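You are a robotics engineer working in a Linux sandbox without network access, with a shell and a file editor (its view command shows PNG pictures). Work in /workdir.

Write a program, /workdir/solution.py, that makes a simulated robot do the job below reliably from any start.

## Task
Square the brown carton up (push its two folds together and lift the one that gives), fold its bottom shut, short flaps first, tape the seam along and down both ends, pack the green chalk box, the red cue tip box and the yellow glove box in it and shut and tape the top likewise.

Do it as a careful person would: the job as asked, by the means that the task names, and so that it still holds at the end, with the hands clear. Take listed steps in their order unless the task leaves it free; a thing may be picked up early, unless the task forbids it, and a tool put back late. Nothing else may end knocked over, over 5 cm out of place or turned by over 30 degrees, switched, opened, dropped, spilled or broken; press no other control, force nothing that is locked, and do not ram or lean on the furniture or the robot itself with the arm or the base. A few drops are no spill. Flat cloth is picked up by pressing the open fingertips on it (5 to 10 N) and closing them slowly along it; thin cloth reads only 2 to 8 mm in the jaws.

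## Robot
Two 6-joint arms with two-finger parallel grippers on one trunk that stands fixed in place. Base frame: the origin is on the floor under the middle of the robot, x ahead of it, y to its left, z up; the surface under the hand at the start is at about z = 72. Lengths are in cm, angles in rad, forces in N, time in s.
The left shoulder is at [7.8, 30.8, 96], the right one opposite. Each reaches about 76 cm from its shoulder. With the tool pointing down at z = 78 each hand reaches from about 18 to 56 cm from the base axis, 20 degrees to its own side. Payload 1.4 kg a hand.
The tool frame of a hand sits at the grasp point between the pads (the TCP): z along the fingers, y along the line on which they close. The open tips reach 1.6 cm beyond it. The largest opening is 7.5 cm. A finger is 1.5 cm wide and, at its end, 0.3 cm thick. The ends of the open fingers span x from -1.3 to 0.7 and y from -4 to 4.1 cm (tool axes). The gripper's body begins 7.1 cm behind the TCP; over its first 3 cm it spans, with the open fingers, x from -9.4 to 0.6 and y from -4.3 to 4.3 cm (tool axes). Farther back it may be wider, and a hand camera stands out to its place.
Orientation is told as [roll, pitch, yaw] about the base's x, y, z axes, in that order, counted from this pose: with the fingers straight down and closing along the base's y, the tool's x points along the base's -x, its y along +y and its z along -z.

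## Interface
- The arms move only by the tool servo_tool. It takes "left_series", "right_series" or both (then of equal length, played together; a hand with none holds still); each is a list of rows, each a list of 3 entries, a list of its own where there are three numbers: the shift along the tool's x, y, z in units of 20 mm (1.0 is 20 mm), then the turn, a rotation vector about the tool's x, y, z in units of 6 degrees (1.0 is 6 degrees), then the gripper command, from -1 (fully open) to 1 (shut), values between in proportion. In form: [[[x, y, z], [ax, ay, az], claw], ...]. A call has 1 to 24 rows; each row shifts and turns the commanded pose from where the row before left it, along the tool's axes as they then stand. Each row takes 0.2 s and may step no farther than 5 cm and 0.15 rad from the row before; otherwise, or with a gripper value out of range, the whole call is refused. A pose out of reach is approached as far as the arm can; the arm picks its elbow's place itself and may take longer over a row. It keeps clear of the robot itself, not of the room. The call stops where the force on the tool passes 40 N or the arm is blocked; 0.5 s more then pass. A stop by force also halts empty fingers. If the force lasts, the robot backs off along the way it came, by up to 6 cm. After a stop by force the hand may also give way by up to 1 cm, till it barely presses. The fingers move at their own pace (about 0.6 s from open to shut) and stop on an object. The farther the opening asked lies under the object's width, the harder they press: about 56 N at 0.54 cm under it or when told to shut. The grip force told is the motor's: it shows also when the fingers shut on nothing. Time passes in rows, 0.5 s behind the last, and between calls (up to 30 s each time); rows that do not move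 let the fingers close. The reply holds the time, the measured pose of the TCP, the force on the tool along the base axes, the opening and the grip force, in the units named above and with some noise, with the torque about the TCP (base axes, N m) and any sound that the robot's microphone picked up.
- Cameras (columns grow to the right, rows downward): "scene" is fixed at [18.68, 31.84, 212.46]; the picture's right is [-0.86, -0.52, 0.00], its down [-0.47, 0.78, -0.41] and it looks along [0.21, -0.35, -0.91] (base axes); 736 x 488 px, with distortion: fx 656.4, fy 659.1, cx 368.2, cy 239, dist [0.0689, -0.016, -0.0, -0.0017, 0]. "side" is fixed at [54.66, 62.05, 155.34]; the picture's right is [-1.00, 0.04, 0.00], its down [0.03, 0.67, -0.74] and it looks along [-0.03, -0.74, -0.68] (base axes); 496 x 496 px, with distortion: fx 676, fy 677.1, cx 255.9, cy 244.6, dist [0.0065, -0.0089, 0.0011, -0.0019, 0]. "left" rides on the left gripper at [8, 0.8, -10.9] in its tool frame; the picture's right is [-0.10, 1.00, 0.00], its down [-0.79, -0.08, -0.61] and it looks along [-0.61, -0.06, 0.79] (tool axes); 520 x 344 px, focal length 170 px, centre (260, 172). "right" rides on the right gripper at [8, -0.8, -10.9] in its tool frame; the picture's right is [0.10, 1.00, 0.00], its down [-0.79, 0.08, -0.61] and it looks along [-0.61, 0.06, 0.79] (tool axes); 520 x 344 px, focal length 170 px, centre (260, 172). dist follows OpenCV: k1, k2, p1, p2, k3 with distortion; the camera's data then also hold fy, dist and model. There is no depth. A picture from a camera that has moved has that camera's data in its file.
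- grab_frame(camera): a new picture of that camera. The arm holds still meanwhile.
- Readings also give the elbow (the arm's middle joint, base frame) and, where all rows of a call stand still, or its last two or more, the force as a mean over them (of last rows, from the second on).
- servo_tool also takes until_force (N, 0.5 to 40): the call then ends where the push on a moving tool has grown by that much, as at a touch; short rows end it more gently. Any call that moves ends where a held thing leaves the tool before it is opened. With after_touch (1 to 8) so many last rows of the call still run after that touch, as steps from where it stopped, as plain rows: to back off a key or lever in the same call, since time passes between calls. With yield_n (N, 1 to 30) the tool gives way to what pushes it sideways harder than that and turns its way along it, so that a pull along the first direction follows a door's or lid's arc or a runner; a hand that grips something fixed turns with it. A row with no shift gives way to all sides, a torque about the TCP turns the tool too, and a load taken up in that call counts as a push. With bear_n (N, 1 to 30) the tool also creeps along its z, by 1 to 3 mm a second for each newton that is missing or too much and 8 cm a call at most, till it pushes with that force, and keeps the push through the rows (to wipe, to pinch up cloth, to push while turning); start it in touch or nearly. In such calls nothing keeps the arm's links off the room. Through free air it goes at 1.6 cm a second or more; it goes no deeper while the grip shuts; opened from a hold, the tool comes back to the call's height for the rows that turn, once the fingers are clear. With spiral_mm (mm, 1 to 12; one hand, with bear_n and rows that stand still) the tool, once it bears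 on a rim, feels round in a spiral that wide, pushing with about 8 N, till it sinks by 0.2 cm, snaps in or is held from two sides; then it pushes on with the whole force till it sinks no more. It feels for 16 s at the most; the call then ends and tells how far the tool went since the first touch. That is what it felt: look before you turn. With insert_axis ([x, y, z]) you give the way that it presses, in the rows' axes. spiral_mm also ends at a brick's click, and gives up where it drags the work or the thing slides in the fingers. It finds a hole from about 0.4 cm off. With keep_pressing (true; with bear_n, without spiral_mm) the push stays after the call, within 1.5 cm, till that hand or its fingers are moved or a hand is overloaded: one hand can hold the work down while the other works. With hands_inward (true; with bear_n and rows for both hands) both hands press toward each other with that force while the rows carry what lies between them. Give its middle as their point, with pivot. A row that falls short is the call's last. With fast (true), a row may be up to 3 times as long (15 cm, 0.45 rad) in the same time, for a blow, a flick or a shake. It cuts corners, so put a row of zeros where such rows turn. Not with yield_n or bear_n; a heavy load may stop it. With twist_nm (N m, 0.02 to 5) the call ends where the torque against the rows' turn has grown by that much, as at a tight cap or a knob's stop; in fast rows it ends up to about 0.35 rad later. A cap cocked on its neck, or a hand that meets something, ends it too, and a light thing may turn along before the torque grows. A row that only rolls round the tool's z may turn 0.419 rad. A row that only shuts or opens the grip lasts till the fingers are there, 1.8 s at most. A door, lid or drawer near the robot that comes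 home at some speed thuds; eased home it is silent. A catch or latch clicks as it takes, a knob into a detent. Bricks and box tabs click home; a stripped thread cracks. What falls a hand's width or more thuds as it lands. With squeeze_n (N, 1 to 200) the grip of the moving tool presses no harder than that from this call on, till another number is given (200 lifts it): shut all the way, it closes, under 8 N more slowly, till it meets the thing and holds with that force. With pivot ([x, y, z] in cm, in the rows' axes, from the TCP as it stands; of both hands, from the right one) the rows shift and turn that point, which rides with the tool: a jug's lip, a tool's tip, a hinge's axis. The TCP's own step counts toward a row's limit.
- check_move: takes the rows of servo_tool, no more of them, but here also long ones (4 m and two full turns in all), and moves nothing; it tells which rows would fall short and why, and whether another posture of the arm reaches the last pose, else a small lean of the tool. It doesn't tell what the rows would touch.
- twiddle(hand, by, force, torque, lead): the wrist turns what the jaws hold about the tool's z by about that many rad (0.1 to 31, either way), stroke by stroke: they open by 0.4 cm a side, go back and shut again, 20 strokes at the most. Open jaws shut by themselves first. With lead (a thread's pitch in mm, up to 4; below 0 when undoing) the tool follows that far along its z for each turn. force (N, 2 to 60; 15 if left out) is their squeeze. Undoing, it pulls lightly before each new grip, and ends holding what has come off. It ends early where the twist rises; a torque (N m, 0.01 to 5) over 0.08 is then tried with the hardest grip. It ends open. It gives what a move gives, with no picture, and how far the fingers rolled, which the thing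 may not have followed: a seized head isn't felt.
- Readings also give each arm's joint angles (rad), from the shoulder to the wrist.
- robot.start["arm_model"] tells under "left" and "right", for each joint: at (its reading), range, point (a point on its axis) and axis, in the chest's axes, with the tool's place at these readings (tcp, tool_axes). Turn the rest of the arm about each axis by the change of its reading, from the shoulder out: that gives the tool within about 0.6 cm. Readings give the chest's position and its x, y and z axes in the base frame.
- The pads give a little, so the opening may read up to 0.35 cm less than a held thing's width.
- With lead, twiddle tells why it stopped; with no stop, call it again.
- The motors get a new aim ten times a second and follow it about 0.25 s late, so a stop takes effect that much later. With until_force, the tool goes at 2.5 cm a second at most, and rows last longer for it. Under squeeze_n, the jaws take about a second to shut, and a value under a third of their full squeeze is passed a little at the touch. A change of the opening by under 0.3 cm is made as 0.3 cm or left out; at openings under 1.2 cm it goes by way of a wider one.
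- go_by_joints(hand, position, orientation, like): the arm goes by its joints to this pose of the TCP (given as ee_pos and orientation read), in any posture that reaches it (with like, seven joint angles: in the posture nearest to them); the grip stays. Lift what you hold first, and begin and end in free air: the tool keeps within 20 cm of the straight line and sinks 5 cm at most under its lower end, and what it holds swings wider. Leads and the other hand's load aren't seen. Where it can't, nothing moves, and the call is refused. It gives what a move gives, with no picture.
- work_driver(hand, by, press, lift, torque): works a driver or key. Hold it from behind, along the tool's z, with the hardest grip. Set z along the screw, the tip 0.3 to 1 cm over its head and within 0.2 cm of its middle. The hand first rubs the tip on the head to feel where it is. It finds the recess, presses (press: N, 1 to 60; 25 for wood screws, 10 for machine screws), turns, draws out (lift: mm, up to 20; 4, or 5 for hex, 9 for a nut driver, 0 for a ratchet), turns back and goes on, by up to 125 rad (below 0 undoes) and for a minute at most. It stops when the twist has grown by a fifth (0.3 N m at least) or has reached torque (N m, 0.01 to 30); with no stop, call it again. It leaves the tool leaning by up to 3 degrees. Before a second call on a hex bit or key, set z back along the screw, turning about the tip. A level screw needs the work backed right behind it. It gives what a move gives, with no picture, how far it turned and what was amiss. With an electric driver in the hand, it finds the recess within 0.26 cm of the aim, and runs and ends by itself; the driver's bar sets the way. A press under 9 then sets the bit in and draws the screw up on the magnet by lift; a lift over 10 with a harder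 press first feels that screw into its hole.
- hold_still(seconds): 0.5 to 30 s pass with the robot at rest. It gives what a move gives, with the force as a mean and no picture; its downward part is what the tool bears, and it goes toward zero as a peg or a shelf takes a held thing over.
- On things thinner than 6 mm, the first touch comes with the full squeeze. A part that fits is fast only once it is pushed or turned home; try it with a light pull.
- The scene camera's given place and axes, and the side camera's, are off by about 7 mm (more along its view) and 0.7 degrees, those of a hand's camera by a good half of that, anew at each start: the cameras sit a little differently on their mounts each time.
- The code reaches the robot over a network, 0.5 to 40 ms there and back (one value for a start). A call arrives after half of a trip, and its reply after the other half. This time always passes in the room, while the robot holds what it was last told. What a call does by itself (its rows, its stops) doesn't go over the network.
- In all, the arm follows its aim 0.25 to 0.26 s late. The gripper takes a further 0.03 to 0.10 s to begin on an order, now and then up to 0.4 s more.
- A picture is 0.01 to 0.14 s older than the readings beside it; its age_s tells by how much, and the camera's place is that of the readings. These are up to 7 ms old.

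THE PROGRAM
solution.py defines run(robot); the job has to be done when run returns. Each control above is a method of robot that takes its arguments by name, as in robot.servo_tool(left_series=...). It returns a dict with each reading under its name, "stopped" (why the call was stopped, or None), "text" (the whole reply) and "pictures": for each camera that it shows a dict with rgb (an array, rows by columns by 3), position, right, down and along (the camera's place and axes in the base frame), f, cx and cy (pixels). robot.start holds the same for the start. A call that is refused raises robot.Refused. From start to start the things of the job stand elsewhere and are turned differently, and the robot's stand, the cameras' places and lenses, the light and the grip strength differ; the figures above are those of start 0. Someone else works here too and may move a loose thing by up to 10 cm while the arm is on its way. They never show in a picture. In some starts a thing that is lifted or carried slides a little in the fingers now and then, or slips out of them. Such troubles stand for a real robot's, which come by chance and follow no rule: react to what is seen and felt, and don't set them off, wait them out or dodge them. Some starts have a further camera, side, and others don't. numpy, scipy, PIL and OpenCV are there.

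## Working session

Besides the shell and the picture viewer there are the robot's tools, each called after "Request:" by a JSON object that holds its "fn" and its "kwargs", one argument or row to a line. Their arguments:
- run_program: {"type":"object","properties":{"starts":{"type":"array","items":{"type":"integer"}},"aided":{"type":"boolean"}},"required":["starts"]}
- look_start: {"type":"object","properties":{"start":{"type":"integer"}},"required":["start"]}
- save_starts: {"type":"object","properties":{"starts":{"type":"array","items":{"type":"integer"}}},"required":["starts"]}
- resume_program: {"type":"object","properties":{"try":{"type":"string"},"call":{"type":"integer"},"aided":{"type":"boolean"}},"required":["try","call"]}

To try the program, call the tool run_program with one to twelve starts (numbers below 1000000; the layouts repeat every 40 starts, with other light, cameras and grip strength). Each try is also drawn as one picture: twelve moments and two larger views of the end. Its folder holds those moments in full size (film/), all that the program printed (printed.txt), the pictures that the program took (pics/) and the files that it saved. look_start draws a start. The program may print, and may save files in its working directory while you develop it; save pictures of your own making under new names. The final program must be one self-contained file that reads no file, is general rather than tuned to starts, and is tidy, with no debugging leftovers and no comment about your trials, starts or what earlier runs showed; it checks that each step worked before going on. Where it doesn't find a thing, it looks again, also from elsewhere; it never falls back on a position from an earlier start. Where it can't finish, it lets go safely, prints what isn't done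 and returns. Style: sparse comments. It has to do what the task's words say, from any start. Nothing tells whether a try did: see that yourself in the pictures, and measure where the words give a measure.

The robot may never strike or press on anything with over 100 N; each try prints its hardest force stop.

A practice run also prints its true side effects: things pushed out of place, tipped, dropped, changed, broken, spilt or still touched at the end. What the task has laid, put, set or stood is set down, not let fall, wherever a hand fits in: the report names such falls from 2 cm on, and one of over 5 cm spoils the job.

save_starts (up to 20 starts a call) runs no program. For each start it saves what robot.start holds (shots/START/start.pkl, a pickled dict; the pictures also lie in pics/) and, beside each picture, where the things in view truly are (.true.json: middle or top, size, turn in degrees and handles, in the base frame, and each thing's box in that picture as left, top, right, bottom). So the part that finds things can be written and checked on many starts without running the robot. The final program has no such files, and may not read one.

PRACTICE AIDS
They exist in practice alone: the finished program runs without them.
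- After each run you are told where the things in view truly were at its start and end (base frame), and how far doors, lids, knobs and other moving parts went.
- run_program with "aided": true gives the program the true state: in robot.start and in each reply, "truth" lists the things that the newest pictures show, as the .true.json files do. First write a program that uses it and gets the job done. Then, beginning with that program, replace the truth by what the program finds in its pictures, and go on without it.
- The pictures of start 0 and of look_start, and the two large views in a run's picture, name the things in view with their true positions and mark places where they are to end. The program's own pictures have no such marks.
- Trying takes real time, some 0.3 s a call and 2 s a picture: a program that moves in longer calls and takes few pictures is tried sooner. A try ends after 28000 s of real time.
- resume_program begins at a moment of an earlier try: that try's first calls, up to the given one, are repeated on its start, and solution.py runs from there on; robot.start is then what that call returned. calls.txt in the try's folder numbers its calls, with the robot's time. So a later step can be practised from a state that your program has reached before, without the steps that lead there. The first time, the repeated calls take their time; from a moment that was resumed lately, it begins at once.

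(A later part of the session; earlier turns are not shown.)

Request:
{"fn": "run_program", "kwargs": {
  "starts": [0,2,3,13],
  "aided": true
}}

```text
start 0: the program ran to its end; ended at 262 s after 123 calls; force stops 0; side effects: none; picture: runs/072_start0/film.png
truly, at the start (base frame, cm): brown carton middle [50.3, -22.5, 72.2], turned -154.0 degrees; green chalk box middle [42.4, 1.7, 73.4], turned 29.0 degrees; brown carton inside top [48.4, -18.5, 79.8], turned -154.0 degrees; red cue tip box middle [56.1, 2.3, 73.5], turned -144.0 degrees; yellow glove box middle [68.5, -4.1, 73.7], turned -32.0 degrees; brown carton back wall middle [36.8, -29.0, 73.1], turned to 178.0 degrees (shut 90.0, open 0.0); brown carton back bottom flap middle [33.0, -21.0, 73.1], turned to 0.0 degrees (shut 90.0, open 0.0); brown carton right bottom flap middle [30.0, -22.9, 72.4], turned to -0.0 degrees (shut 90.0, open 0.0); brown carton back top flap middle [40.7, -37.0, 73.1], turned to 0.0 degrees (shut 90.0, open 0.0); brown carton front bottom flap middle [46.5, -14.5, 72.2], turned to 0.0 degrees (shut 90.0, open 0.0); brown carton left wall middle [53.5, -21.0, 72.8], turned to 2.0 degrees (shut 90.0, open 0.0); brown carton left bottom flap middle [49.8, -13.3, 72.8], turned to 0.0 degrees (shut 90.0, open 0.0); brown carton front top flap middle [54.2, -30.5, 72.2], turned to 0.0 degrees (shut 90.0, open 0.0); brown carton left top flap middle [57.2, -28.6, 72.8], turned to 0.0 degrees (shut 90.0, open 0.0); red tape gun middle [17.5, -49.2, 74.9], turned -21.0 degrees; carton leaflet middle [72.9, -39.4, 85.3], turned -140.0 degrees
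truly, at the end (base frame, cm): brown carton middle [42.2, -5.1, 84.6], turned 142.0 degrees; green chalk box middle [42.3, 2.4, 73.4], turned 34.0 degrees; brown carton inside top [37.4, -11.1, 89.1], turned 142.0 degrees; red cue tip box middle [56.6, 3.1, 73.5], turned -143.0 degrees; yellow glove box middle [68.5, -4.1, 73.7], turned -32.0 degrees; brown carton back bottom flap middle [32.3, -16.8, 93.5], turned to 0.0 degrees (shut 90.0, open 0.0); brown carton front bottom flap middle [42.2, -5.1, 93.5], turned to -0.0 degrees (shut 90.0, open 0.0); brown carton right bottom flap middle [28.4, -4.0, 93.1], turned to 0.2 degrees (shut 90.0, open 0.0); brown carton right wall middle [28.4, -4.0, 84.6], turned to 87.8 degrees (shut 90.0, open 0.0); brown carton back wall middle [32.3, -16.8, 84.6], turned to 92.2 degrees (shut 90.0, open 0.0); brown carton left bottom flap middle [45.9, -17.8, 93.1], turned to 1.3 degrees (shut 90.0, open 0.0); brown carton front top flap middle [42.1, -5.1, 75.8], turned to 1.3 degrees (shut 90.0, open 0.0); brown carton right top flap middle [28.4, -4.0, 76.2], turned to -0.0 degrees (shut 90.0, open 0.0); brown carton left wall middle [46.0, -17.9, 84.6], turned to 87.8 degrees (shut 90.0, open 0.0); brown carton back top flap middle [32.2, -16.8, 75.8], turned to -0.4 degrees (shut 90.0, open 0.0); brown carton left top flap middle [46.0, -17.9, 76.2], turned to -0.0 degrees (shut 90.0, open 0.0)
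truly, parts that move: brown carton back wall turns from 90 (shut) to 0 (open) degrees: 178 at the start, 45.7 to 178 on the way, 92.2 at the end; brown carton back bottom flap turns from 90 (shut) to 0 (open) degrees: 0 at the start, 0 to 0 on the way, 0 at the end; brown carton right bottom flap turns from 90 (shut) to 0 (open) degrees: -0 at the start, -3.5 to 0.2 on the way, 0.2 at the end; brown carton back top flap turns from 90 (shut) to 0 (open) degrees: 0 at the start, -0.5 to 0 on the way, -0.4 at the end; brown carton front bottom flap turns from 90 (shut) to 0 (open) degrees: 0 at the start, 0 to 0.2 on the way, -0 at the end; brown carton left wall turns from 90 (shut) to 0 (open) degrees: 2 at the start, 2 to 134.3 on the way, 87.8 at the end; brown carton left bottom flap turns from 90 (shut) to 0 (open) degrees: 0 at the start, 0 to 1.5 on the way, 1.3 at the end; brown carton front top flap turns from 90 (shut) to 0 (open) degrees: 0 at the start, 0 to 3.4 on the way, 1.3 at the end
END t261

start 2: the program ran to its end; ended at 308 s after 185 calls; force stops 0; side effects: none; picture: runs/072_start2/film.png
truly, at the start (base frame, cm): brown carton middle [49.1, -1.1, 72.2], turned -135.0 degrees; green chalk box middle [50.1, 25.5, 73.4], turned 30.0 degrees; brown carton inside top [46.0, 2.1, 79.8], turned -135.0 degrees; red cue tip box middle [65.9, 17.1, 73.5], turned -142.0 degrees; yellow glove box middle [70.9, 5.9, 73.7], turned -83.0 degrees; brown carton back bottom flap middle [32.3, -5.4, 73.1], turned to 0.0 degrees (shut 90.0, open 0.0); brown carton left bottom flap middle [45.6, 7.4, 72.8], turned to 0.0 degrees (shut 90.0, open 0.0); brown carton right bottom flap middle [30.1, -8.1, 72.4], turned to -0.0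 degrees (shut 90.0, open 0.0); brown carton front bottom flap middle [42.9, 5.2, 72.2], turned to 0.0 degrees (shut 90.0, open 0.0); brown carton back wall middle [38.5, -11.7, 73.1], turned to 178.0 degrees (shut 90.0, open 0.0); red tape gun middle [19.7, -24.6, 74.9], turned -45.0 degrees; brown carton left wall middle [51.6, 1.4, 72.8], turned to 2.0 degrees (shut 90.0, open 0.0); brown carton back top flap middle [44.8, -17.9, 73.1], turned to 0.0 degrees (shut 90.0, open 0.0); brown carton front top flap middle [55.4, -7.3, 72.2], turned to 0.0 degrees (shut 90.0, open 0.0); brown carton left top flap middle [57.6, -4.6, 72.8], turned to 0.0 degrees (shut 90.0, open 0.0)
truly, at the end (base frame, cm): brown carton middle [48.5, -1.7, 72.2], turned -152.0 degrees; green chalk box middle [50.1, 25.5, 73.4], turned 30.0 degrees; brown carton inside top [46.4, 2.2, 79.8], turned -152.0 degrees; red cue tip box middle [65.9, 17.1, 73.5], turned -142.0 degrees; yellow glove box middle [70.9, 5.9, 73.7], turned -83.0 degrees; red tape gun middle [19.3, -25.0, 74.9], turned -46.0 degrees; brown carton back top flap middle [39.5, -16.6, 73.1], turned to 0.4 degrees (shut 90.0, open 0.0); brown carton back wall middle [35.3, -8.8, 73.1], turned to 178.0 degrees (shut 90.0, open 0.0); brown carton front bottom flap middle [44.3, 6.1, 72.2], turned to 0.4 degrees (shut 90.0, open 0.0); brown carton left bottom flap middle [47.6, 7.4, 72.8], turned to -0.0 degrees (shut 90.0, open 0.0); brown carton right bottom flap middle [28.2, -3.0, 72.5], turned to 0.3 degrees (shut 90.0, open 0.0); brown carton back bottom flap middle [31.1, -1.0, 73.1], turned to 0.1 degrees (shut 90.0, open 0.0); brown carton front top flap middle [52.7, -9.5, 72.2], turned to 0.2 degrees (shut 90.0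, open 0.0); carton leaflet middle [67.8, -30.3, 85.3], turned -135.0 degrees; brown carton left top flap middle [55.6, -7.5, 72.8], turned to 0.1 degrees (shut 90.0, open 0.0); brown carton left wall middle [51.6, -0.1, 72.8], turned to 2.0 degrees (shut 90.0, open 0.0)
truly, parts that move: brown carton back bottom flap turns from 90 (shut) to 0 (open) degrees: 0 at the start, 0 to 0.4 on the way, 0.1 at the end; brown carton left bottom flap turns from 90 (shut) to 0 (open) degrees: 0 at the start, 0 to 0.1 on the way, -0 at the end; brown carton right bottom flap turns from 90 (shut) to 0 (open) degrees: -0 at the start, -0 to 0.3 on the way, 0.3 at the end; brown carton front bottom flap turns from 90 (shut) to 0 (open) degrees: 0 at the start, 0 to 0.4 on the way, 0.4 at the end; brown carton back wall turns from 90 (shut) to 0 (open) degrees: 178 at the start, 172.4 to 178 on the way, 178 at the end; brown carton left wall turns from 90 (shut) to 0 (open) degrees: 2 at the start, 2 to 7.6 on the way, 2 at the end; brown carton back top flap turns from 90 (shut) to 0 (open) degrees: 0 at the start, 0 to 0.4 on the way, 0.4 at the end; brown carton front top flap turns from 90 (shut) to 0 (open) degrees: 0 at the start, 0 to 0.2 on the way, 0.2 at the end
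Trouble: stopped in row 4 (right hand): the arm was blocked; the commanded pose is now the measured one
Trouble: left hand: left hand out of reach, approached as far as the arm can: row 1 (row 1: the arm would meet the robot's body; short by 0.4 cm and 0.035 rad)
Trouble: right hand out of reach, approached as far as the arm can: row 5 (row 5: the arm would meet the robot's body; short by 0.4 cm and 0.0 rad)
Trouble: right hand out of reach, approached as far as the arm can: row 4 (row 4: the arm would meet the robot's body; short by 0.4 cm and 0.0 rad)
STOPPED squaring the carton up : right hand out of reach, approached as far as the arm can: row 4 (row 4: the arm would meet the robot's body; short by 0.4 cm and 0.0 rad) t300

start 3: the program ran to its end; ended at 222 s after 133 calls; force stops 0; side effects: none; picture: runs/072_start3/film.png
truly, at the start (base frame, cm): brown carton middle [43.2, -15.0, 72.2], turned -128.0 degrees; green chalk box middle [35.1, 9.1, 73.4], turned 68.0 degrees; brown carton inside top [39.7, -12.3, 79.8], turned -128.0 degrees; red cue tip box middle [50.9, 2.1, 73.5], turned 148.0 degrees; yellow glove box middle [65.2, -8.0, 73.7], turned 109.0 degrees; brown carton back wall middle [33.9, -26.8, 73.1], turned to 178.0 degrees (shut 90.0, open 0.0); brown carton back bottom flap middle [26.9, -21.3, 73.1], turned to 0.0 degrees (shut 90.0, open 0.0); brown carton left wall middle [45.4, -12.3, 72.8], turned to 2.0 degrees (shut 90.0, open 0.0); brown carton front bottom flap middle [36.2, -9.5, 72.2], turned to 0.0 degrees (shut 90.0, open 0.0); brown carton back top flap middle [40.8, -32.3, 73.1], turned to 0.0 degrees (shut 90.0, open 0.0); brown carton left bottom flap middle [38.7, -7.0, 72.8], turned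 to 0.0 degrees (shut 90.0, open 0.0); brown carton front top flap middle [50.2, -20.6, 72.2], turned to 0.0 degrees (shut 90.0, open 0.0); brown carton left top flap middle [52.0, -17.6, 72.8], turned to 0.0 degrees (shut 90.0, open 0.0); carton leaflet middle [55.9, -42.1, 85.3], turned -136.0 degrees; red tape gun middle [15.5, -43.2, 74.9], turned -37.0 degrees
truly, at the end (base frame, cm): brown carton middle [41.8, -16.5, 72.2], turned -142.0 degrees; green chalk box middle [35.1, 9.1, 73.4], turned 68.0 degrees; brown carton inside top [39.0, -13.0, 79.8], turned -142.0 degrees; red cue tip box middle [50.9, 2.1, 73.5], turned 148.0 degrees; yellow glove box middle [68.2, -16.3, 73.7], turned 109.0 degrees; red tape gun middle [13.9, -44.5, 74.9], turned -39.0 degrees; brown carton right wall middle [27.3, -28.0, 72.4], turned to 2.0 degrees (shut 90.0, open 0.0); brown carton back wall middle [30.0, -25.9, 73.1], turned to 178.0 degrees (shut 90.0, open 0.0); brown carton back top flap middle [35.5, -32.8, 73.1], turned to 0.0 degrees (shut 90.0, open 0.0); brown carton back bottom flap middle [24.5, -18.9, 73.1], turned to 0.0 degrees (shut 90.0, open 0.0); brown carton front top flap middle [47.3, -23.5, 72.2], turned to 0.0 degrees (shut 90.0, open 0.0); carton leaflet middle [55.9, -42.1, 85.3], turned -136.0 degrees; brown carton front bottom flap middle [36.2, -9.6, 72.2], turned to 0.0 degrees (shut 90.0, open 0.0); brown carton left wall middle [44.5, -14.3, 72.8], turned to 2.0 degrees (shut 90.0, open 0.0); brown carton left top flap middle [49.8, -21.0, 72.8], turned to 0.0 degrees (shut 90.0, open 0.0); brown carton left bottom flap middle [39.2, -7.7, 72.8], turned to 0.0 degrees (shut 90.0, open 0.0)
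truly, parts that move: brown carton back wall turns from 90 (shut) to 0 (open) degrees: 178 at the start, 178 to 178 on the way, 178 at the end; brown carton back bottom flap turns from 90 (shut) to 0 (open) degrees: 0 at the start, 0 to 0 on the way, 0 at the end; brown carton left wall turns from 90 (shut) to 0 (open) degrees: 2 at the start, 2 to 2 on the way, 2 at the end; brown carton front bottom flap turns from 90 (shut) to 0 (open) degrees: 0 at the start, 0 to 0 on the way, 0 at the end; brown carton back top flap turns from 90 (shut) to 0 (open) degrees: 0 at the start, 0 to 0 on the way, 0 at the end; brown carton left bottom flap turns from 90 (shut) to 0 (open) degrees: 0 at the start, 0 to 0 on the way, 0 at the end; brown carton front top flap turns from 90 (shut) to 0 (open) degrees: 0 at the start, 0 to 0 on the way, 0 at the end; brown carton left top flap turns from 90 (shut) to 0 (open) degrees: 0 at the start, 0 to 0 on the way, 0 at the end
Trouble: left hand: left hand out of reach, approached as far as the arm can: row 1 (row 1: the arm would meet the robot's body; short by 0.3 cm and 0.0 rad)
Trouble: right hand out of reach, approached as far as the arm can: row 4 (row 4: the arm would meet the robot's body; short by 0.4 cm and 0.0 rad)
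Trouble: stopped in row 3 (right hand): the arm was blocked (hand on something outside); the commanded pose is now the measured one
STOPPED squaring the carton up : left hand: left hand out of reach, approached as far as the arm can: row 1 (row 1: the arm would meet the robot's body; short by 1.2 cm and 0.087 rad) t215

start 13: the program ran to its end; ended at 463 s after 261 calls; force stops 0; side effects: none; picture: runs/072_start13/film.png
truly, at the start (base frame, cm): brown carton middle [36.6, -1.5, 72.2], turned -145.0 degrees; green chalk box middle [44.5, 18.3, 73.4], turned 23.0 degrees; brown carton inside top [34.0, 2.2, 79.8], turned -145.0 degrees; red cue tip box middle [66.0, 6.2, 73.5], turned 132.0 degrees; yellow glove box middle [56.1, 4.8, 73.7], turned 129.0 degrees; brown carton back wall middle [24.3, -10.1, 73.1], turned to 178.0 degrees (shut 90.0, open 0.0); brown carton back top flap middle [29.3, -17.4, 73.1], turned to 0.0 degrees (shut 90.0, open 0.0); brown carton front top flap middle [41.6, -8.8, 72.2], turned to 0.0 degrees (shut 90.0, open 0.0); brown carton left wall middle [39.5, 0.5, 72.8], turned to 2.0 degrees (shut 90.0, open 0.0); brown carton left top flap middle [44.3, -6.5, 72.8], turned to 0.0 degrees (shut 90.0, open 0.0); brown carton back bottom flap middle [19.2, -2.8, 73.1], turned to 0.0 degrees (shut 90.0, open 0.0); brown carton front bottom flap middle [31.5, 5.8, 72.2], turned to 0.0 degrees (shut 90.0, open 0.0); brown carton right bottom flap middle [16.5, -5.1, 72.4], turned to -0.0 degrees (shut 90.0, open 0.0); brown carton left bottom flap middle [34.6, 7.5, 72.8], turned to 0.0 degrees (shut 90.0, open 0.0); red tape gun middle [10.9, -32.0, 74.9], turned -23.0 degrees; carton leaflet middle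 [50.0, -39.2, 85.3], turned -136.0 degrees
truly, at the end (base frame, cm): brown carton middle [36.1, -0.7, 72.2], turned -133.0 degrees; green chalk box middle [44.5, 18.3, 73.4], turned 23.0 degrees; brown carton inside top [32.9, 2.4, 79.8], turned -133.0 degrees; red cue tip box middle [66.0, 6.2, 73.5], turned 132.0 degrees; yellow glove box middle [59.9, 2.3, 73.7], turned 129.0 degrees; brown carton left bottom flap middle [32.4, 7.8, 73.8], turned to -0.7 degrees (shut 90.0, open 0.0); brown carton back top flap middle [32.4, -17.6, 75.0], turned to -1.1 degrees (shut 90.0, open 0.0); red tape gun middle [10.6, -32.2, 74.9], turned -24.0 degrees; brown carton front bottom flap middle [29.6, 5.4, 72.2], turned to 0.9 degrees (shut 90.0, open 0.0); brown carton back wall middle [26.0, -11.5, 74.9], turned to 171.1 degrees (shut 90.0, open 0.0); carton leaflet middle [50.0, -39.2, 85.3], turned -136.0 degrees; brown carton left wall middle [38.6, 1.9, 73.7], turned to 8.9 degrees (shut 90.0, open 0.0); brown carton right bottom flap middle [17.3, -8.3, 73.3], turned to 0.0 degrees (shut 90.0, open 0.0); brown carton back bottom flap middle [19.5, -5.4, 74.9], turned to 0.5 degrees (shut 90.0, open 0.0); brown carton front top flap middle [42.6, -6.8, 72.2], turned to 0.3 degrees (shut 90.0, open 0.0); brown carton left top flap middle [44.8, -3.9, 73.7], turned to 0.2 degrees (shut 90.0, open 0.0)
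truly, parts that move: brown carton back wall turns from 90 (shut) to 0 (open) degrees: 178 at the start, 162.1 to 178 on the way, 171.1 at the end; brown carton back top flap turns from 90 (shut) to 0 (open) degrees: 0 at the start, -1.1 to 0 on the way, -1.1 at the end; brown carton front top flap turns from 90 (shut) to 0 (open) degrees: 0 at the start, 0 to 0.4 on the way, 0.3 at the end; brown carton left wall turns from 90 (shut) to 0 (open) degrees: 2 at the start, 2 to 17.9 on the way, 8.9 at the end; brown carton left top flap turns from 90 (shut) to 0 (open) degrees: 0 at the start, 0 to 0.2 on the way, 0.2 at the end; brown carton back bottom flap turns from 90 (shut) to 0 (open) degrees: 0 at the start, -0.1 to 0.8 on the way, 0.5 at the end; brown carton front bottom flap turns from 90 (shut) to 0 (open) degrees: 0 at the start, 0 to 1 on the way, 0.9 at the end; brown carton right bottom flap turns from 90 (shut) to 0 (open) degrees: -0 at the start, -0.3 to 0.5 on the way, 0 at the end
Trouble: right hand out of reach, approached as far as the arm can: row 6 (row 6: the arm would meet the robot's body; short by 0.4 cm and 0.0 rad)
STOPPED squaring the carton up : right hand out of reach, approached as far as the arm can: row 6 (row 6: the arm would meet the robot's body; short by 0.4 cm and 0.0 rad) t454
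```

```bash
cd /workdir; for s in 0 2 3; do echo "== $s"; cut -c1-210 runs/072_start$s/trace.txt; done
```

```text
== 0
   0     0 STEP 0 finding the things
  52    86   find carton [50.4 -22.5 -153.6 0.2] err [0.1 0.0 0.4 -1.8] tilt0 f0.97/5.9
  52    86   find tape gun [21.6 -49.9 -19.1] err [0.9 -0.5 1.9] z2.9 tilt0 f0.33/3.5
  52    86   find green box [42.7 1.8 208.9] err [0.3 0.1 -0.1] z1.4 tilt0 f0.47/5.2
  52    86   find red box [56.2 2.4 36.0] err [0.1 0.1 0.0] z1.5 tilt0 f0.75/5.8
  52    86   find yellow box [68.6 -4.1 148.5] err [0.1 0.0 0.5] z1.7 tilt0 f0.74/6.4
  52    86   corner [51.6 21.6 72.0] [-45.1] offsets [-0.0 0.5 0.2 1.4 0.9 -1.0] [-0.1 0.3 0.2 3.9 -2.5 0.5] fixed 5
  52    86 STEP 1 squaring the carton up
  52    86  plan dragging left right room2.5 cpu0.2
  57   116   see carton off0.4 [50.2 -22.6 -154.2 1.5] err [-0.1 -0.1 -0.2 -0.5] tilt0 f0.97/1.5 cpu0.6
  57   116  ACT dragging
  61   126  done dragging
  66   134   see carton off2.1 [49.8 -16.6 -125.3 1.3] err [0.1 -0.1 0.7 -0.7] tilt0 f0.97/2.9 cpu0.4
  66   134  plan squaring left right room2.8 cpu0.1
  71   142   see carton off0.3 [49.7 -16.5 -125.0 1.3] err [0.0 0.0 1.0 -0.7] tilt0 f0.98/1.8 cpu0.5
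  71   142  ACT squaring
  82   166  done squaring
  87   174   see carton off0.6 [50.1 -16.1 -125.6 22.0] err [0.1 -0.1 0.4 -1.3] tilt0 f0.96/3.0 cpu0.5
  87   174  plan overfolding left right room2.5 cpu0.3
  92   184   see carton off0.5 [50.2 -16.0 -124.8 21.5] err [0.2 0.0 1.2 -1.8] tilt0 f0.89/1.8 cpu0.5
  92   184  ACT overfolding
  99   208  done overfolding
 104   218   see carton off0.5 [50.4 -15.6 -125.1 89.9] err [0.1 0.2 -0.1 0.9] tilt0 f0.96/2.5 cpu0.4
 104   218 STEP 2 standing it up
 104   218  plan standing_up right room2.6 cpu0.1
 110   233   see carton off0.3 [50.4 -15.6 -124.3 88.6] err [0.1 0.2 0.7 -0.4] tilt0 f0.95/2.2 cpu0.5
 110   233  ACT standing_up
 118   257  done standing_up
 123   261   see carton off2.3 [37.3 -11.2 142.3 -1.9 1.4 0.6 20.6 0.5] err [0.1 -0.2 0.3 0.3 1.2 -0.7 20.6 0.5] z12.6 tilt90 f0.94/2.7 cpu0.5
 123   261 END
== 2
   0     0 STEP 0 finding the things
  52    86   find carton [49.0 -1.2 -134.9 0.2] err [-0.1 -0.1 0.1 -1.8] tilt0 f0.97/5.2
  52    86   find tape gun [-1.3 -29.5 18.0] err [-23.8 -3.4 63.0] z2.9 tilt0 f0.85/1.1
  52    86   find green box [50.1 25.7 209.0] err [0.0 0.2 -1.0] z1.4 tilt0 f0.45/4.4
  52    86   find red box [65.9 17.3 37.4] err [-0.0 0.2 -0.6] z1.5 tilt0 f0.74/5.8
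  52    86   find yellow box [70.8 6.0 -81.3] err [-0.1 0.1 1.7] z1.7 tilt0 f0.68/6.1
  52    86   corner [55.0 39.4 72.0] [-45.1] offsets [-0.1 0.4 0.3 1.5 -0.2 -4.0] [-0.1 0.4 0.2 -0.4 -0.4 -1.3] fixed 5
  52    86 STEP 1 squaring the carton up
  52    86  plan squaring left right room2.8 cpu0.1
  57   113   see carton off0.4 [48.7 -0.9 -134.7 1.8] err [-0.4 0.2 0.3 -0.2] tilt0 f0.98/1.7 cpu0.6
  57   113  ACT squaring
  68   138  done squaring
  73   143   see carton off1.5 [49.2 -0.9 -138.0 1.6] err [-0.3 -0.0 0.0 -0.4] tilt0 f0.96/3.0 cpu0.5
  73   143  plan squaring left right room3.0 cpu0.1
  78   150   see carton off0.4 [49.0 -0.7 -137.5 1.6] err [-0.5 0.2 0.5 -0.4] tilt0 f0.98/1.7 cpu0.5
  78   150  ACT squaring
  89   174  done squaring
  94   180   see carton off1.0 [49.3 -1.0 -140.0 1.7] err [-0.3 -0.1 -0.0 -0.3] tilt0 f0.96/2.9 cpu0.5
  94   180  plan squaring left right room3.0 cpu0.0
  99   186   see carton off0.5 [49.1 -0.7 -139.6 1.7] err [-0.5 0.2 0.4 -0.3] tilt0 f0.98/1.7 cpu0.5
  99   186  ACT squaring
 105   198      ! [('stopped', 'stopped in row 4 (right hand): the arm was blocked; the commanded pose is now the measured one')]
 105   198  TROUBLE stopped in row 4 (right hand): the arm was blocked; the commanded pose is now the measured one @ play:395 < move:422 < act:1037 < act:2077 < perform:1687 < perform:2079 < step:1692 < act:185
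 117   214   see carton off3.1 [52.1 -0.1 -139.2 -0.4] err [-0.3 -0.0 0.8 -2.4] tilt0 f0.96/2.6 f0.96/2.6 cpu1.6
 117   214  plan dragging left right room3.0 cpu0.2
 122   224   see carton off0.3 [52.1 -0.2 -138.7 0.2] err [-0.3 -0.1 1.3 -1.8] tilt0 f0.97/1.0 cpu0.4
 122   224  ACT dragging
 126   233  done dragging
 127   236      ! [('left hand out of reach, approached as far as the arm can', 'row 14 (row 14: joint 3 at its end (1 is at the shoulder); short by 0.8 cm and 0.07 rad)')]
 128   237      ! [('left hand out of reach, approached as far as the arm can', 'row 1 (row 1: joint 3 at its end (1 is at the shoulder); short by 0.7 cm and 0.052 rad)')]
 129   238      ! [('left hand out of reach, approached as far as the arm can', "row 1 (row 1: the arm would meet the robot's body; short by 0.4 cm and 0.035 rad)")]
 129   238  TROUBLE left hand: left hand out of reach, approached as far as the arm can: row 1 (row 1: the arm would meet the robot's body; short by 0.4 cm and 0.035 rad) @ travel:509 < watch:1607 < look:1613 <
 130   238      ! [('left hand out of reach, approached as far as the arm can', "row 1 (row 1: the arm would meet the robot's body; short by 1.1 cm and 0.07 rad)")]
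 131   239      ! [('left hand out of reach, approached as far as the arm can', "row 1 (row 1: the arm would meet the robot's body; short by 1.1 cm and 0.017 rad)")]
 132   240      ! [('left hand out of reach, approached as far as the arm can', "row 1 (row 1: the arm would meet the robot's body; short by 1.8 cm and 0.017 rad)")]
 141   249   see carton off7.4 [48.0 -1.8 -152.1 0.9] err [-0.5 0.0 -0.1 -1.1] tilt0 f0.96/3.0 f0.96/3.0 cpu1.7
 141   249  plan squaring left right room1.7 cpu0.0
 146   258   see carton off0.3 [48.1 -1.6 -152.4 2.3] err [-0.4 0.2 -0.4 0.3] tilt0 f0.96/1.8 cpu0.6
 146   258  ACT squaring
 148   262      ! [('right hand out of reach, approached as far as the arm can', "row 5 (row 5: the arm would meet the robot's body; short by 0.4 cm and 0.0 rad)")]
 148   262  TROUBLE right hand out of reach, approached as far as the arm can: row 5 (row 5: the arm would meet the robot's body; short by 0.4 cm and 0.0 rad) @ play:395 < move:422 < act:1029 < act:2077 < perfo
 160   276   see carton off0.9 [47.7 -1.8 -151.1 1.7] err [-0.5 -0.1 -0.1 -0.3] tilt0 f0.96/2.9 cpu0.5
 160   276  plan squaring left right room1.7 cpu0.0
 165   282   see carton off0.4 [47.9 -1.5 -151.3 2.1] err [-0.3 0.2 -0.3 0.1] tilt0 f0.96/1.8 cpu0.6
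 165   282  ACT squaring
 167   286      ! [('right hand out of reach, approached as far as the arm can', "row 4 (row 4: the arm would meet the robot's body; short by 0.4 cm and 0.0 rad)")]
 167   286  TROUBLE right hand out of reach, approached as far as the arm can: row 4 (row 4: the arm would meet the robot's body; short by 0.4 cm and 0.0 rad) @ play:395 < move:422 < act:1029 < act:2077 < perfo
 179   300   see carton off0.6 [48.2 -1.8 -151.8 1.4] err [-0.3 -0.1 0.2 -0.6] tilt0 f0.96/2.9 cpu0.5
 179   300 STOPPED right hand out of reach, approached as far as the arm can: row 4 (row 4: the arm would meet the robot's body; short by 0.4 cm and 0.0 rad)
== 3
   0     0 STEP 0 finding the things
  52    85   find carton [43.0 -15.3 -129.2 2.5] err [-0.2 -0.3 -1.2 0.5] tilt0 f0.96/4.7
  52    85   find tape gun [0.3 -29.3 17.4] err [-18.1 15.0 54.4] z2.9 tilt0 f0.79/1.1
  52    85   find green box [35.3 9.1 68.8] err [0.2 -0.0 0.8] z1.4 tilt0 f0.61/4.6
  52    85   find red box [51.0 2.2 147.7] err [0.1 0.1 -0.3] z1.5 tilt0 f0.87/5.2
  52    85   find yellow box [65.2 -8.2 -71.8] err [-0.0 -0.2 -0.8] z1.7 tilt0 f0.83/6.3
  52    85   corner [41.1 25.4 72.0] [-45.7] offsets [-0.2 0.4 0.2 -0.1 -1.7 -1.3] [-0.0 0.4 0.2 0.3 0.7 -0.4] fixed 5
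  52    85 STEP 1 squaring the carton up
  52    85  plan dragging left right room3.0 cpu0.2
  57   112   see carton off0.3 [42.9 -15.4 -128.7 1.5] err [-0.3 -0.4 -0.7 -0.5] tilt0 f0.95/1.7 cpu0.7
  57   112  ACT dragging
  61   121  done dragging
  62   124      ! [('left hand out of reach, approached as far as the arm can', "row 12 (row 12: the arm would meet the robot's body; short by 1.0 cm and 0.017 rad)")]
  63   125      ! [('left hand out of reach, approached as far as the arm can', "row 1 (row 1: the arm would meet the robot's body; short by 0.4 cm and 0.017 rad)")]
  64   126      ! [('left hand out of reach, approached as far as the arm can', "row 1 (row 1: the arm would meet the robot's body; short by 0.3 cm and 0.0 rad)")]
  64   126  TROUBLE left hand: left hand out of reach, approached as far as the arm can: row 1 (row 1: the arm would meet the robot's body; short by 0.3 cm and 0.0 rad) @ travel:509 < watch:1607 < look:1613 < s
  67   129      ! [('left hand out of reach, approached as far as the arm can', "row 2 (row 2: the arm would meet the robot's body; short by 1.0 cm and 0.0 rad)")]
  76   137   see carton off2.0 [43.9 -15.9 -140.6 3.6] err [-0.2 -0.1 -0.6 1.6] tilt0 f0.96/3.0 cpu0.4
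  76   137  plan squaring left right room1.7 cpu0.0
  81   145   see carton off0.3 [43.7 -15.9 -140.9 2.8] err [-0.4 -0.1 -0.9 0.8] tilt0 f0.96/2.1 cpu0.5
  81   145  ACT squaring
  83   148      ! [('right hand out of reach, approached as far as the arm can', "row 4 (row 4: the arm would meet the robot's body; short by 0.4 cm and 0.0 rad)")]
  83   148  TROUBLE right hand out of reach, approached as far as the arm can: row 4 (row 4: the arm would meet the robot's body; short by 0.4 cm and 0.0 rad) @ play:395 < move:422 < act:1029 < act:2077 < perfo
  95   164   see carton off2.5 [45.5 -14.5 -140.1 2.6] err [-0.2 -0.1 -0.1 0.6] tilt0 f0.94/2.8 cpu0.5
  95   164  plan dragging left right room2.6 cpu0.2
 101   175   see carton off0.2 [45.4 -14.6 -140.2 0.9] err [-0.3 -0.2 -0.2 -1.1] tilt0 f0.98/1.2 cpu0.6
 101   175  ACT dragging
 105   184  done dragging
 110   190   see carton off0.9 [41.4 -16.6 -141.8 2.4] err [-0.4 -0.1 0.2 0.4] tilt0 f0.87/2.6 cpu0.5
 110   190  plan squaring left right room0.7 cpu0.0
 112   197      ! [('right hand out of reach, approached as far as the arm can', "row 8 (row 8: the arm would meet the robot's body; short by 0.6 cm and 0.017 rad)")]
 117   199   see carton off0.2 [41.4 -16.5 -141.6 2.4] err [-0.4 -0.0 0.4 0.4] tilt0 f0.92/2.0 cpu0.5
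 117   199  ACT squaring
 118   201      ! [('stopped', 'stopped in row 3 (right hand): the arm was blocked (hand on something outside); the commanded pose is now the measured one')]
 118   201  TROUBLE stopped in row 3 (right hand): the arm was blocked (hand on something outside); the commanded pose is now the measured one @ play:395 < move:422 < act:1028 < act:2077 < perform:1687 < perfor
 125   214      ! [('left hand out of reach, approached as far as the arm can', "row 18 (row 18: the arm would meet the robot's body; short by 0.4 cm and 0.035 rad)")]
 126   214      ! [('left hand out of reach, approached as far as the arm can', "row 1 (row 1: the arm would meet the robot's body; short by 1.6 cm and 0.122 rad)")]
 127   215      ! [('left hand out of reach, approached as far as the arm can', "row 1 (row 1: the arm would meet the robot's body; short by 1.2 cm and 0.087 rad)")]
 127   215 STOPPED left hand: left hand out of reach, approached as far as the arm can: row 1 (row 1: the arm would meet the robot's body; short by 1.2 cm and 0.087 rad)
 130   218      ! [('left hand out of reach, approached as far as the arm can', "row 3 (row 3: the arm would meet the robot's body; short by 0.7 cm and 0.0 rad)")]
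```

```bash
cd /workdir && grep -v "see carton\|plan " runs/072_start13/trace.txt | cut -c1-180; cat /tmp/dry/all.txt | cut -c1-330
```

```text
   0     0 STEP 0 finding the things
  52    84   find carton [36.1 -1.6 -145.3 1.2] err [-0.5 -0.1 -0.3 -0.8] tilt0 f0.82/4.9
  52    84   find tape gun [-0.5 -25.9 34.3] err [-14.5 6.4 57.3] z2.9 tilt0 f0.80/1.0
  52    84   find green box [44.3 18.2 22.2] err [-0.2 -0.1 -0.8] z1.4 tilt0 f0.76/4.6
  52    84   find red box [65.5 6.1 132.6] err [-0.5 -0.1 0.6] z1.5 tilt0 f0.78/5.6
  52    84   find yellow box [55.7 4.7 128.4] err [-0.4 -0.1 -0.6] z1.7 tilt0 f0.75/6.3
  52    84   corner [48.2 31.3 72.0] [-46.9] offsets [-0.1 0.6 0.2 -2.4 -2.0 -1.1] [-0.2 0.5 0.2 -0.8 1.3 -1.2] fixed 5
  52    84 STEP 1 squaring the carton up
  57   114  ACT dragging
  61   123  done dragging
  71   138  ACT squaring
  73   142      ! [('right hand out of reach, approached as far as the arm can', "row 6 (row 6: the arm would meet the robot's body; short by 0.4 cm and 0.0 rad)")]
  73   142  TROUBLE right hand out of reach, approached as far as the arm can: row 6 (row 6: the arm would meet the robot's body; short by 0.4 cm and 0.0 rad) @ play:395 < move:422
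  89   161   see yellow box off0.3 [55.7 4.5 129.1] err [-0.4 -0.3 0.1] z1.7 tilt0 f0.43/1.5 cpu0.3
  89   161  ACT sliding
  93   169  done sliding
  98   175   see yellow box off1.0 [59.5 2.2 128.9] err [-0.4 -0.1 -0.1] z1.7 tilt0 f0.74/3.0 cpu0.4
 105   186  ACT squaring
 116   210  done squaring
 126   225  ACT dragging
 130   233  done dragging
 140   249  ACT squaring
 151   273  done squaring
 162   291  ACT dragging
 166   299  done dragging
 179   317  ACT squaring
 190   341  done squaring
 201   358  ACT dragging
 205   367  done dragging
 218   385  ACT squaring
 229   409  done squaring
 239   422  ACT squaring
 250   446  done squaring
 255   454 STOPPED right hand out of reach, approached as far as the arm can: row 6 (row 6: the arm would meet the robot's body; short by 0.4 cm and 0.0 rad)
0 ok t851 pics147 cpu21 dragg:3.0 squar:1.0 overf:2.5 stand:-0.1 short:3.0 long:2.8 long:2.6 nudgi:3.0 takin:2.4 tapin:2.5 turni:3.0 slidig:3.0 packig:0.6 slidir:3.0 packir:1.4 slidiy:2.5 slidiy:2.9 packiy:0.5 short:2.2 long:2.8 long:2.6 takin:2.4 tapin:3.0 nudgi:3.0 {'squaring rguard': -0.6}
1 ok t849 pics147 cpu13 squar:3.0 overf:1.3 stand:-0.0 shift:3.0 short:2.2 long:3.0 long:2.7 nudgi:3.0 takin:2.2 tapin:3.0 turni:2.8 slidig:3.0 packig:0.9 slidir:3.0 packir:1.9 slidiy:1.7 slidiy:2.9 packiy:0.5 short:2.9 long:3.0 long:2.5 takin:3.0 tapin:3.0 nudgi:3.0 
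Trouble: right hand: no free way
Trouble: the arms have no room for it
Trouble: the arms have no room for it
Trouble: the arms have no room for it
Trouble: the arms have no room for it
Trouble: the arms have no room for it
Trouble: the arms have no room for it
Trouble: the arms have no room for it
Trouble: the arms have no room for it
2 FAIL packing the yellow box: the arms have no room for it t613 pics120 cpu22 dragg:3.0 squar:1.6 overf:3.0 stand:2.3 short:1.2 long:2.8 long:2.6 nudgi:0.9 nudgi:3.0 takin:0.6 tapin:3.0 tapin:3.0 turni:3.0 packig:0.8 slidir:3.0 packir:1.3 slidiy:-4.5 slidiy:-4.5 slidiy:-4.5 slidiy:-4.5 slidiy:-4.5 slidiy:-4.5 slidiy:-4.5 slidiy
3 ok t836 pics141 cpu27 slidir:3.0 dragg:3.0 squar:3.0 overf:2.2 stand:0.1 short:1.2 long:2.8 long:2.5 nudgi:2.4 takin:2.6 tapin:2.6 turni:3.0 packig:1.1 packir:1.9 shift:2.9 slidiy:3.0 packiy:0.5 short:1.6 long:2.7 long:2.6 takin:2.6 tapin:3.0 nudgi:2.4 {'packing rguard': -0.1}
4 FAIL taping its bottom: right hand: no free way t358 pics60 cpu14 dragg:3.0 squar:2.5 overf:2.4 stand:1.1 short:2.7 long:2.6 long:2.6 nudgi:3.0 takin:1.5 tapin:3.0 
Trouble: it does not get there
Trouble: it does not get there
Trouble: the arms have no room for it
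Trouble: the arms have no room for it
Trouble: the arms have no room for it
Trouble: the arms have no room for it
Trouble: the arms have no room for it
Trouble: the arms have no room for it
Trouble: the arms have no room for it
Trouble: the arms have no room for it
Trouble: the arms have no room for it
Trouble: the arms have no room for it
Trouble: the arms have no room for it
Trouble: the arms have no room for it
Trouble: the arms have no room for it
Trouble: the arms have no room for it
Trouble: the arms have no room for it
Trouble: the arms have no room for it
Trouble: the arms have no room for it
Trouble: the arms have no room for it
Trouble: the arms have no room for it
Trouble: the arms have no room for it
Trouble: the arms have no room for it
Trouble: the arms have no room for it
Trouble: the arms have no room for it
Trouble: the arms have no room for it
Trouble: the arms have no room for it
Trouble: the arms have no room for it
Trouble: the arms have no room for it
Trouble: the arms have no room for it
Trouble: the arms have no room for it
Trouble: the arms have no room for it
Trouble: the arms have no room for it
Trouble: the arms have no room for it
Trouble: the arms have no room for it
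Trouble: the arms have no room for it
Trouble: the arms have no room for it
Trouble: the arms have no room for it
Trouble: the arms have no room for it
Trouble: the arms have no room for it
Trouble: the arms have no room for it
Trouble: the arms have no room for it
Trouble: the arms have no room for it
Trouble: the arms have no room for it
Trouble: the arms have no room for it
Trouble: the arms have no room for it
Trouble: the arms have no room for it
Trouble: the arms have no room for it
Trouble: the arms have no room for it
Trouble: the arms have no room for it
Trouble: the arms have no room for it
Trouble: the arms have no room for it
Trouble: the arms have no room for it
Trouble: the arms have no room for it
Trouble: the arms have no room for it
Trouble: the arms have no room for it
Trouble: the arms have no room for it
Trouble: the arms have no room for it
Trouble: the arms have no room for it
Trouble: the arms have no room for it
Trouble: the arms have no room for it
Trouble: the arms have no room for it
Trouble: the arms have no room for it
Trouble: the arms have no room for it
Trouble: the arms have no room for it
Trouble: the arms have no room for it
5 FAIL packing the green box: the arms have no room for it t1309 pics357 cpu85 slidir:3.0 slidir:3.0 slidir:3.0 slidir:3.0 slidir:3.0 slidir:3.0 slidir:3.0 slidir:3.0 slidir:3.0 slidir:3.0 slidir:3.0 slidir:3.0 slidir:3.0 slidir:3.0 slidig:2.3 dragg:3.0 squar:1.0 overf:1.7 stand:1.5 short:2.4 long:2.9 long:2.6 nudgi:2.0 takin:1.
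6 ok t797 pics129 cpu17 dragg:3.0 squar:2.6 overf:1.9 stand:2.0 short:2.9 long:2.9 long:2.6 nudgi:2.2 takin:3.0 tapin:2.6 turni:3.0 packig:1.9 packir:1.9 slidiy:2.4 packiy:0.4 short:2.1 long:2.8 long:2.6 takin:3.0 tapin:2.5 nudgi:2.1 
Trouble: right hand: no free way
Trouble: right hand: no free way
Trouble: right hand: no free way
Trouble: right hand: no free way
Trouble: right hand: no free way
Trouble: right hand: no free way
Trouble: right hand: no free way
Trouble: right hand: no free way
7 FAIL packing the green box: right hand: no free way t484 pics93 cpu28 dragg:3.0 squar:1.3 overf:1.4 stand:2.0 short:2.9 long:2.9 long:2.6 nudgi:2.4 takin:2.5 tapin:2.5 turni:2.5 packig:0.3 packig:0.3 packig:0.3 packig:0.3 packig:0.3 packig:0.3 packig:0.3 packig:0.3 {'squaring rguard': -0.1}
8 ok t784 pics135 cpu16 slidig:3.0 dragg:3.0 squar:3.0 overf:1.1 stand:0.7 short:2.4 long:2.9 long:2.6 nudgi:1.6 takin:2.8 tapin:2.7 turni:2.8 packig:0.6 packir:1.9 slidiy:2.8 packiy:0.5 short:1.6 long:2.7 long:2.7 takin:2.8 tapin:2.6 nudgi:1.3 
9 ok t793 pics135 cpu29 slidig:3.0 dragg:3.0 squar:2.0 overf:1.1 stand:1.0 short:2.4 long:2.8 long:2.6 nudgi:3.0 takin:3.0 tapin:2.9 turni:3.0 packig:0.8 packir:1.4 slidiy:2.3 packiy:0.5 short:1.2 long:2.7 long:2.7 takin:3.0 tapin:1.8 nudgi:3.0 
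10 ok t797 pics141 cpu18 dragg:3.0 squar:1.7 overf:2.7 stand:0.9 short:3.0 long:2.7 long:2.6 nudgi:3.0 takin:1.3 tapin:3.0 turni:3.0 slidig:3.0 packig:1.9 packir:1.9 slidiy:1.6 slidiy:3.0 packiy:0.5 short:3.0 long:2.8 long:2.6 takin:1.3 tapin:2.6 nudgi:3.0 
11 ok t756 pics123 cpu16 squar:2.3 overf:2.4 stand:1.6 short:3.0 long:2.9 long:2.6 nudgi:1.9 takin:2.2 tapin:2.9 turni:3.0 packig:1.9 packir:1.9 slidiy:2.6 packiy:0.5 short:1.7 long:2.7 long:2.6 takin:2.2 tapin:3.0 nudgi:2.1 
12 ok t826 pics141 cpu20 dragg:2.5 squar:2.7 overf:1.9 stand:0.5 shift:3.0 short:2.8 long:3.0 long:2.6 nudgi:2.3 takin:2.3 tapin:3.0 turni:2.5 packig:1.9 packir:1.9 slidiy:2.6 slidiy:3.0 packiy:0.5 short:3.0 long:2.8 long:2.6 takin:2.3 tapin:2.6 nudgi:3.0 
13 ok t866 pics165 cpu24 dragg:3.0 squar:2.2 overf:1.9 stand:1.4 short:2.2 long:2.9 long:2.6 nudgi:0.6 nudgi:1.4 nudgi:1.4 takin:3.0 tapin:2.6 turni:3.0 packig:0.9 slidir:3.0 packir:1.4 slidiy:3.0 packiy:0.5 short:1.6 long:2.7 long:2.7 takin:3.0 tapin:2.9 nudgi:2.3 nudgi:2.0 nudgi:0.7 nudgi:1.6 
Trouble: there is nowhere to put the boxes
Trouble: there is nowhere to put the boxes
Trouble: there is nowhere to put the boxes
Trouble: there is nowhere to put the boxes
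Trouble: there is nowhere to put the boxes
Trouble: there is nowhere to put the boxes
Trouble: there is nowhere to put the boxes
Trouble: there is nowhere to put the boxes
Trouble: there is nowhere to put the boxes
Trouble: there is nowhere to put the boxes
Trouble: there is nowhere to put the boxes
Trouble: there is nowhere to put the boxes
Trouble: there is nowhere to put the boxes
Trouble: there is nowhere to put the boxes
Trouble: there is nowhere to put the boxes
Trouble: there is nowhere to put the boxes
Trouble: there is nowhere to put the boxes
Trouble: there is nowhere to put the boxes
Trouble: there is nowhere to put the boxes
Trouble: there is nowhere to put the boxes
Trouble: there is nowhere to put the boxes
Trouble: there is nowhere to put the boxes
Trouble: there is nowhere to put the boxes
Trouble: there is nowhere to put the boxes
Trouble: there is nowhere to put the boxes
Trouble: there is nowhere to put the boxes
Trouble: there is nowhere to put the boxes
Trouble: there is nowhere to put the boxes
Trouble: there is nowhere to put the boxes
Trouble: there is nowhere to put the boxes
Trouble: there is nowhere to put the boxes
Trouble: there is nowhere to put the boxes
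Trouble: there is nowhere to put the boxes
Trouble: there is nowhere to put the boxes
Trouble: there is nowhere to put the boxes
Trouble: there is nowhere to put the boxes
Trouble: there is nowhere to put the boxes
Trouble: there is nowhere to put the boxes
Trouble: there is nowhere to put the boxes
Trouble: there is nowhere to put the boxes
Trouble: there is nowhere to put the boxes
Trouble: there is nowhere to put the boxes
Trouble: there is nowhere to put the boxes
Trouble: there is nowhere to put the boxes
Trouble: there is nowhere to put the boxes
Trouble: there is nowhere to put the boxes
Trouble: there is nowhere to put the boxes
14 FAIL squaring the carton up: there is nowhere to put the boxes t499 pics147 cpu16 slidiy:3.0 
Trouble: it does not get there
Trouble: it does not get there
Trouble: it does not get there
Trouble: it does not get there
Trouble: it does not get there
Trouble: it does not get there
15 FAIL squaring the carton up: it does not get there t808 pics270 cpu23 slidig:3.0 slidig:3.0 slidig:3.0 slidig:3.0 slidig:3.0 slidig:3.0 slidig:3.0 slidig:3.0 slidig:3.0 slidig:3.0 slidig:3.0 slidig:3.0 slidig:3.0 slidig:3.0 slidir:0.8 slidig:2.7 slidig:3.0 slidig:3.0 slidig:3.0 slidig:3.0 slidig:3.0 slidig:3.0 slidig:3.0 slid
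16 ok t840 pics153 cpu21 slidiy:3.0 dragg:3.0 squar:1.3 overf:2.2 stand:0.5 short:2.0 long:3.0 long:2.5 nudgi:2.5 takin:3.0 tapin:3.0 turni:3.0 packig:1.9 shift:3.0 packir:1.6 shift:3.0 slidiy:3.0 packiy:0.4 shift:3.0 short:2.5 long:2.7 long:2.6 takin:3.0 tapin:1.6 nudgi:2.6 
17 ok t839 pics153 cpu19 slidir:2.6 slidiy:2.6 dragg:3.0 squar:1.6 overf:2.3 stand:1.7 short:2.0 long:2.9 long:2.6 nudgi:1.6 takin:3.0 tapin:2.6 turni:3.0 slidig:3.0 packig:0.9 slidir:3.0 packir:1.4 slidiy:2.6 packiy:0.5 short:1.6 long:2.7 long:2.7 takin:3.0 tapin:2.6 nudgi:1.7 
Trouble: the arms have no room for it
Trouble: the arms have no room for it
Trouble: the arms have no room for it
Trouble: the arms have no room for it
Trouble: the arms have no room for it
Trouble: the arms have no room for it
Trouble: the arms have no room for it
Trouble: the arms have no room for it
18 FAIL packing the yellow box: the arms have no room for it t542 pics93 cpu26 squar:2.1 overf:2.1 stand:1.7 short:1.9 long:2.9 long:2.6 takin:0.6 tapin:2.6 turni:3.0 packig:1.9 packir:1.9 slidiy:-5.9 slidiy:-5.9 slidiy:-5.9 slidiy:-5.9 slidiy:-5.9 slidiy:-5.9 slidiy:-5.9 slidiy:-5.9 
19 ok t754 pics129 cpu16 dragg:3.0 squar:1.6 overf:1.1 stand:1.4 short:2.4 long:2.9 long:2.6 nudgi:2.8 takin:3.0 tapin:2.9 turni:2.8 packig:1.9 packir:0.4 slidiy:3.0 packiy:0.4 short:1.6 long:2.7 long:2.7 takin:3.0 tapin:2.6 nudgi:2.8 
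20 ok t800 pics135 cpu16 dragg:3.0 squar:1.2 overf:1.8 stand:2.2 short:2.2 long:2.9 long:2.6 nudgi:0.7 takin:3.0 tapin:2.6 turni:3.0 packig:0.9 slidir:3.0 packir:1.4 slidiy:3.0 packiy:0.5 short:1.5 long:2.7 long:2.7 takin:3.0 tapin:2.9 nudgi:0.4 
Trouble: the arms have no room for it
Trouble: the arms have no room for it
Trouble: the arms have no room for it
Trouble: the arms have no room for it
Trouble: the arms have no room for it
Trouble: the arms have no room for it
21 FAIL squaring the carton up: the arms have no room for it t68 pics18 cpu10 dragg:-10.4 dragg:-10.4 dragg:-10.4 dragg:-10.4 dragg:-10.4 dragg:-10.4 
Trouble: it does not get there
Trouble: it does not get there
Trouble: right hand: no free way
Trouble: right hand: no free way
Trouble: right hand: no free way
Trouble: right hand: no free way
Trouble: right hand: no free way
Trouble: right hand: no free way
Trouble: right hand: no free way
Trouble: it does not get there
Trouble: right hand: no free way
Trouble: right hand: no free way
Trouble: right hand: no free way
Trouble: right hand: no free way
Trouble: right hand: no free way
Trouble: right hand: no free way
Trouble: right hand: no free way
Trouble: it does not get there
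22 FAIL squaring the carton up: it does not get there t824 pics234 cpu48 slidiy:3.0 slidiy:3.0 slidiy:3.0 slidiy:2.8 slidiy:3.0 slidiy:2.8 slidiy:3.0 slidiy:2.8 slidiy:3.0 slidiy:2.8 slidiy:3.0 slidiy:2.8 slidiy:3.0 slidiy:2.8 slidiy:3.0 slidiy:2.8 slidiy:2.8 slidiy:2.8 slidiy:2.8 slidiy:2.8 slidiy:2.8 slidiy:2.8 slidiy:3.0 slid
23 ok t792 pics135 cpu20 dragg:3.0 squar:3.0 overf:1.3 stand:2.0 short:3.0 long:2.9 long:2.6 nudgi:3.0 takin:2.5 tapin:2.9 turni:3.0 packig:1.9 packir:1.9 slidiy:2.7 slidiy:2.9 packiy:0.6 short:1.7 long:2.8 long:2.6 takin:2.5 tapin:3.0 nudgi:3.0 
24 ok t789 pics135 cpu17 dragg:3.0 squar:1.1 overf:2.5 stand:2.3 short:2.2 long:2.9 long:2.6 nudgi:2.4 takin:3.0 tapin:2.6 turni:3.0 packig:0.9 packir:1.9 slidiy:3.0 slidiy:3.0 packiy:0.5 short:1.6 long:2.7 long:2.7 takin:3.0 tapin:2.9 nudgi:2.4 {'squaring rguard': -0.1}
Trouble: right hand: no free way
Trouble: right hand: no free way
Trouble: right hand: no free way
Trouble: right hand: no free way
Trouble: right hand: no free way
Trouble: right hand: no free way
Trouble: right hand: no free way
25 FAIL packing the yellow box: right hand: no free way t574 pics108 cpu24 dragg:3.0 squar:2.1 overf:1.5 stand:0.9 short:1.9 long:2.9 long:2.6 nudgi:2.6 takin:3.0 tapin:2.7 turni:3.0 packig:0.8 packir:1.4 slidiy:3.0 packiy:0.5 packiy:0.5 packiy:0.5 packiy:0.5 packiy:0.5 packiy:0.5 packiy:0.5 
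26 ok t819 pics141 cpu19 slidir:3.0 dragg:3.0 squar:3.0 overf:2.0 stand:1.1 short:2.2 long:2.9 long:2.6 nudgi:2.5 takin:1.7 tapin:2.6 turni:3.0 packig:1.9 packir:1.4 slidiy:3.0 slidiy:3.0 packiy:0.5 short:1.6 long:2.7 long:2.7 takin:1.7 tapin:2.9 nudgi:2.5 
```

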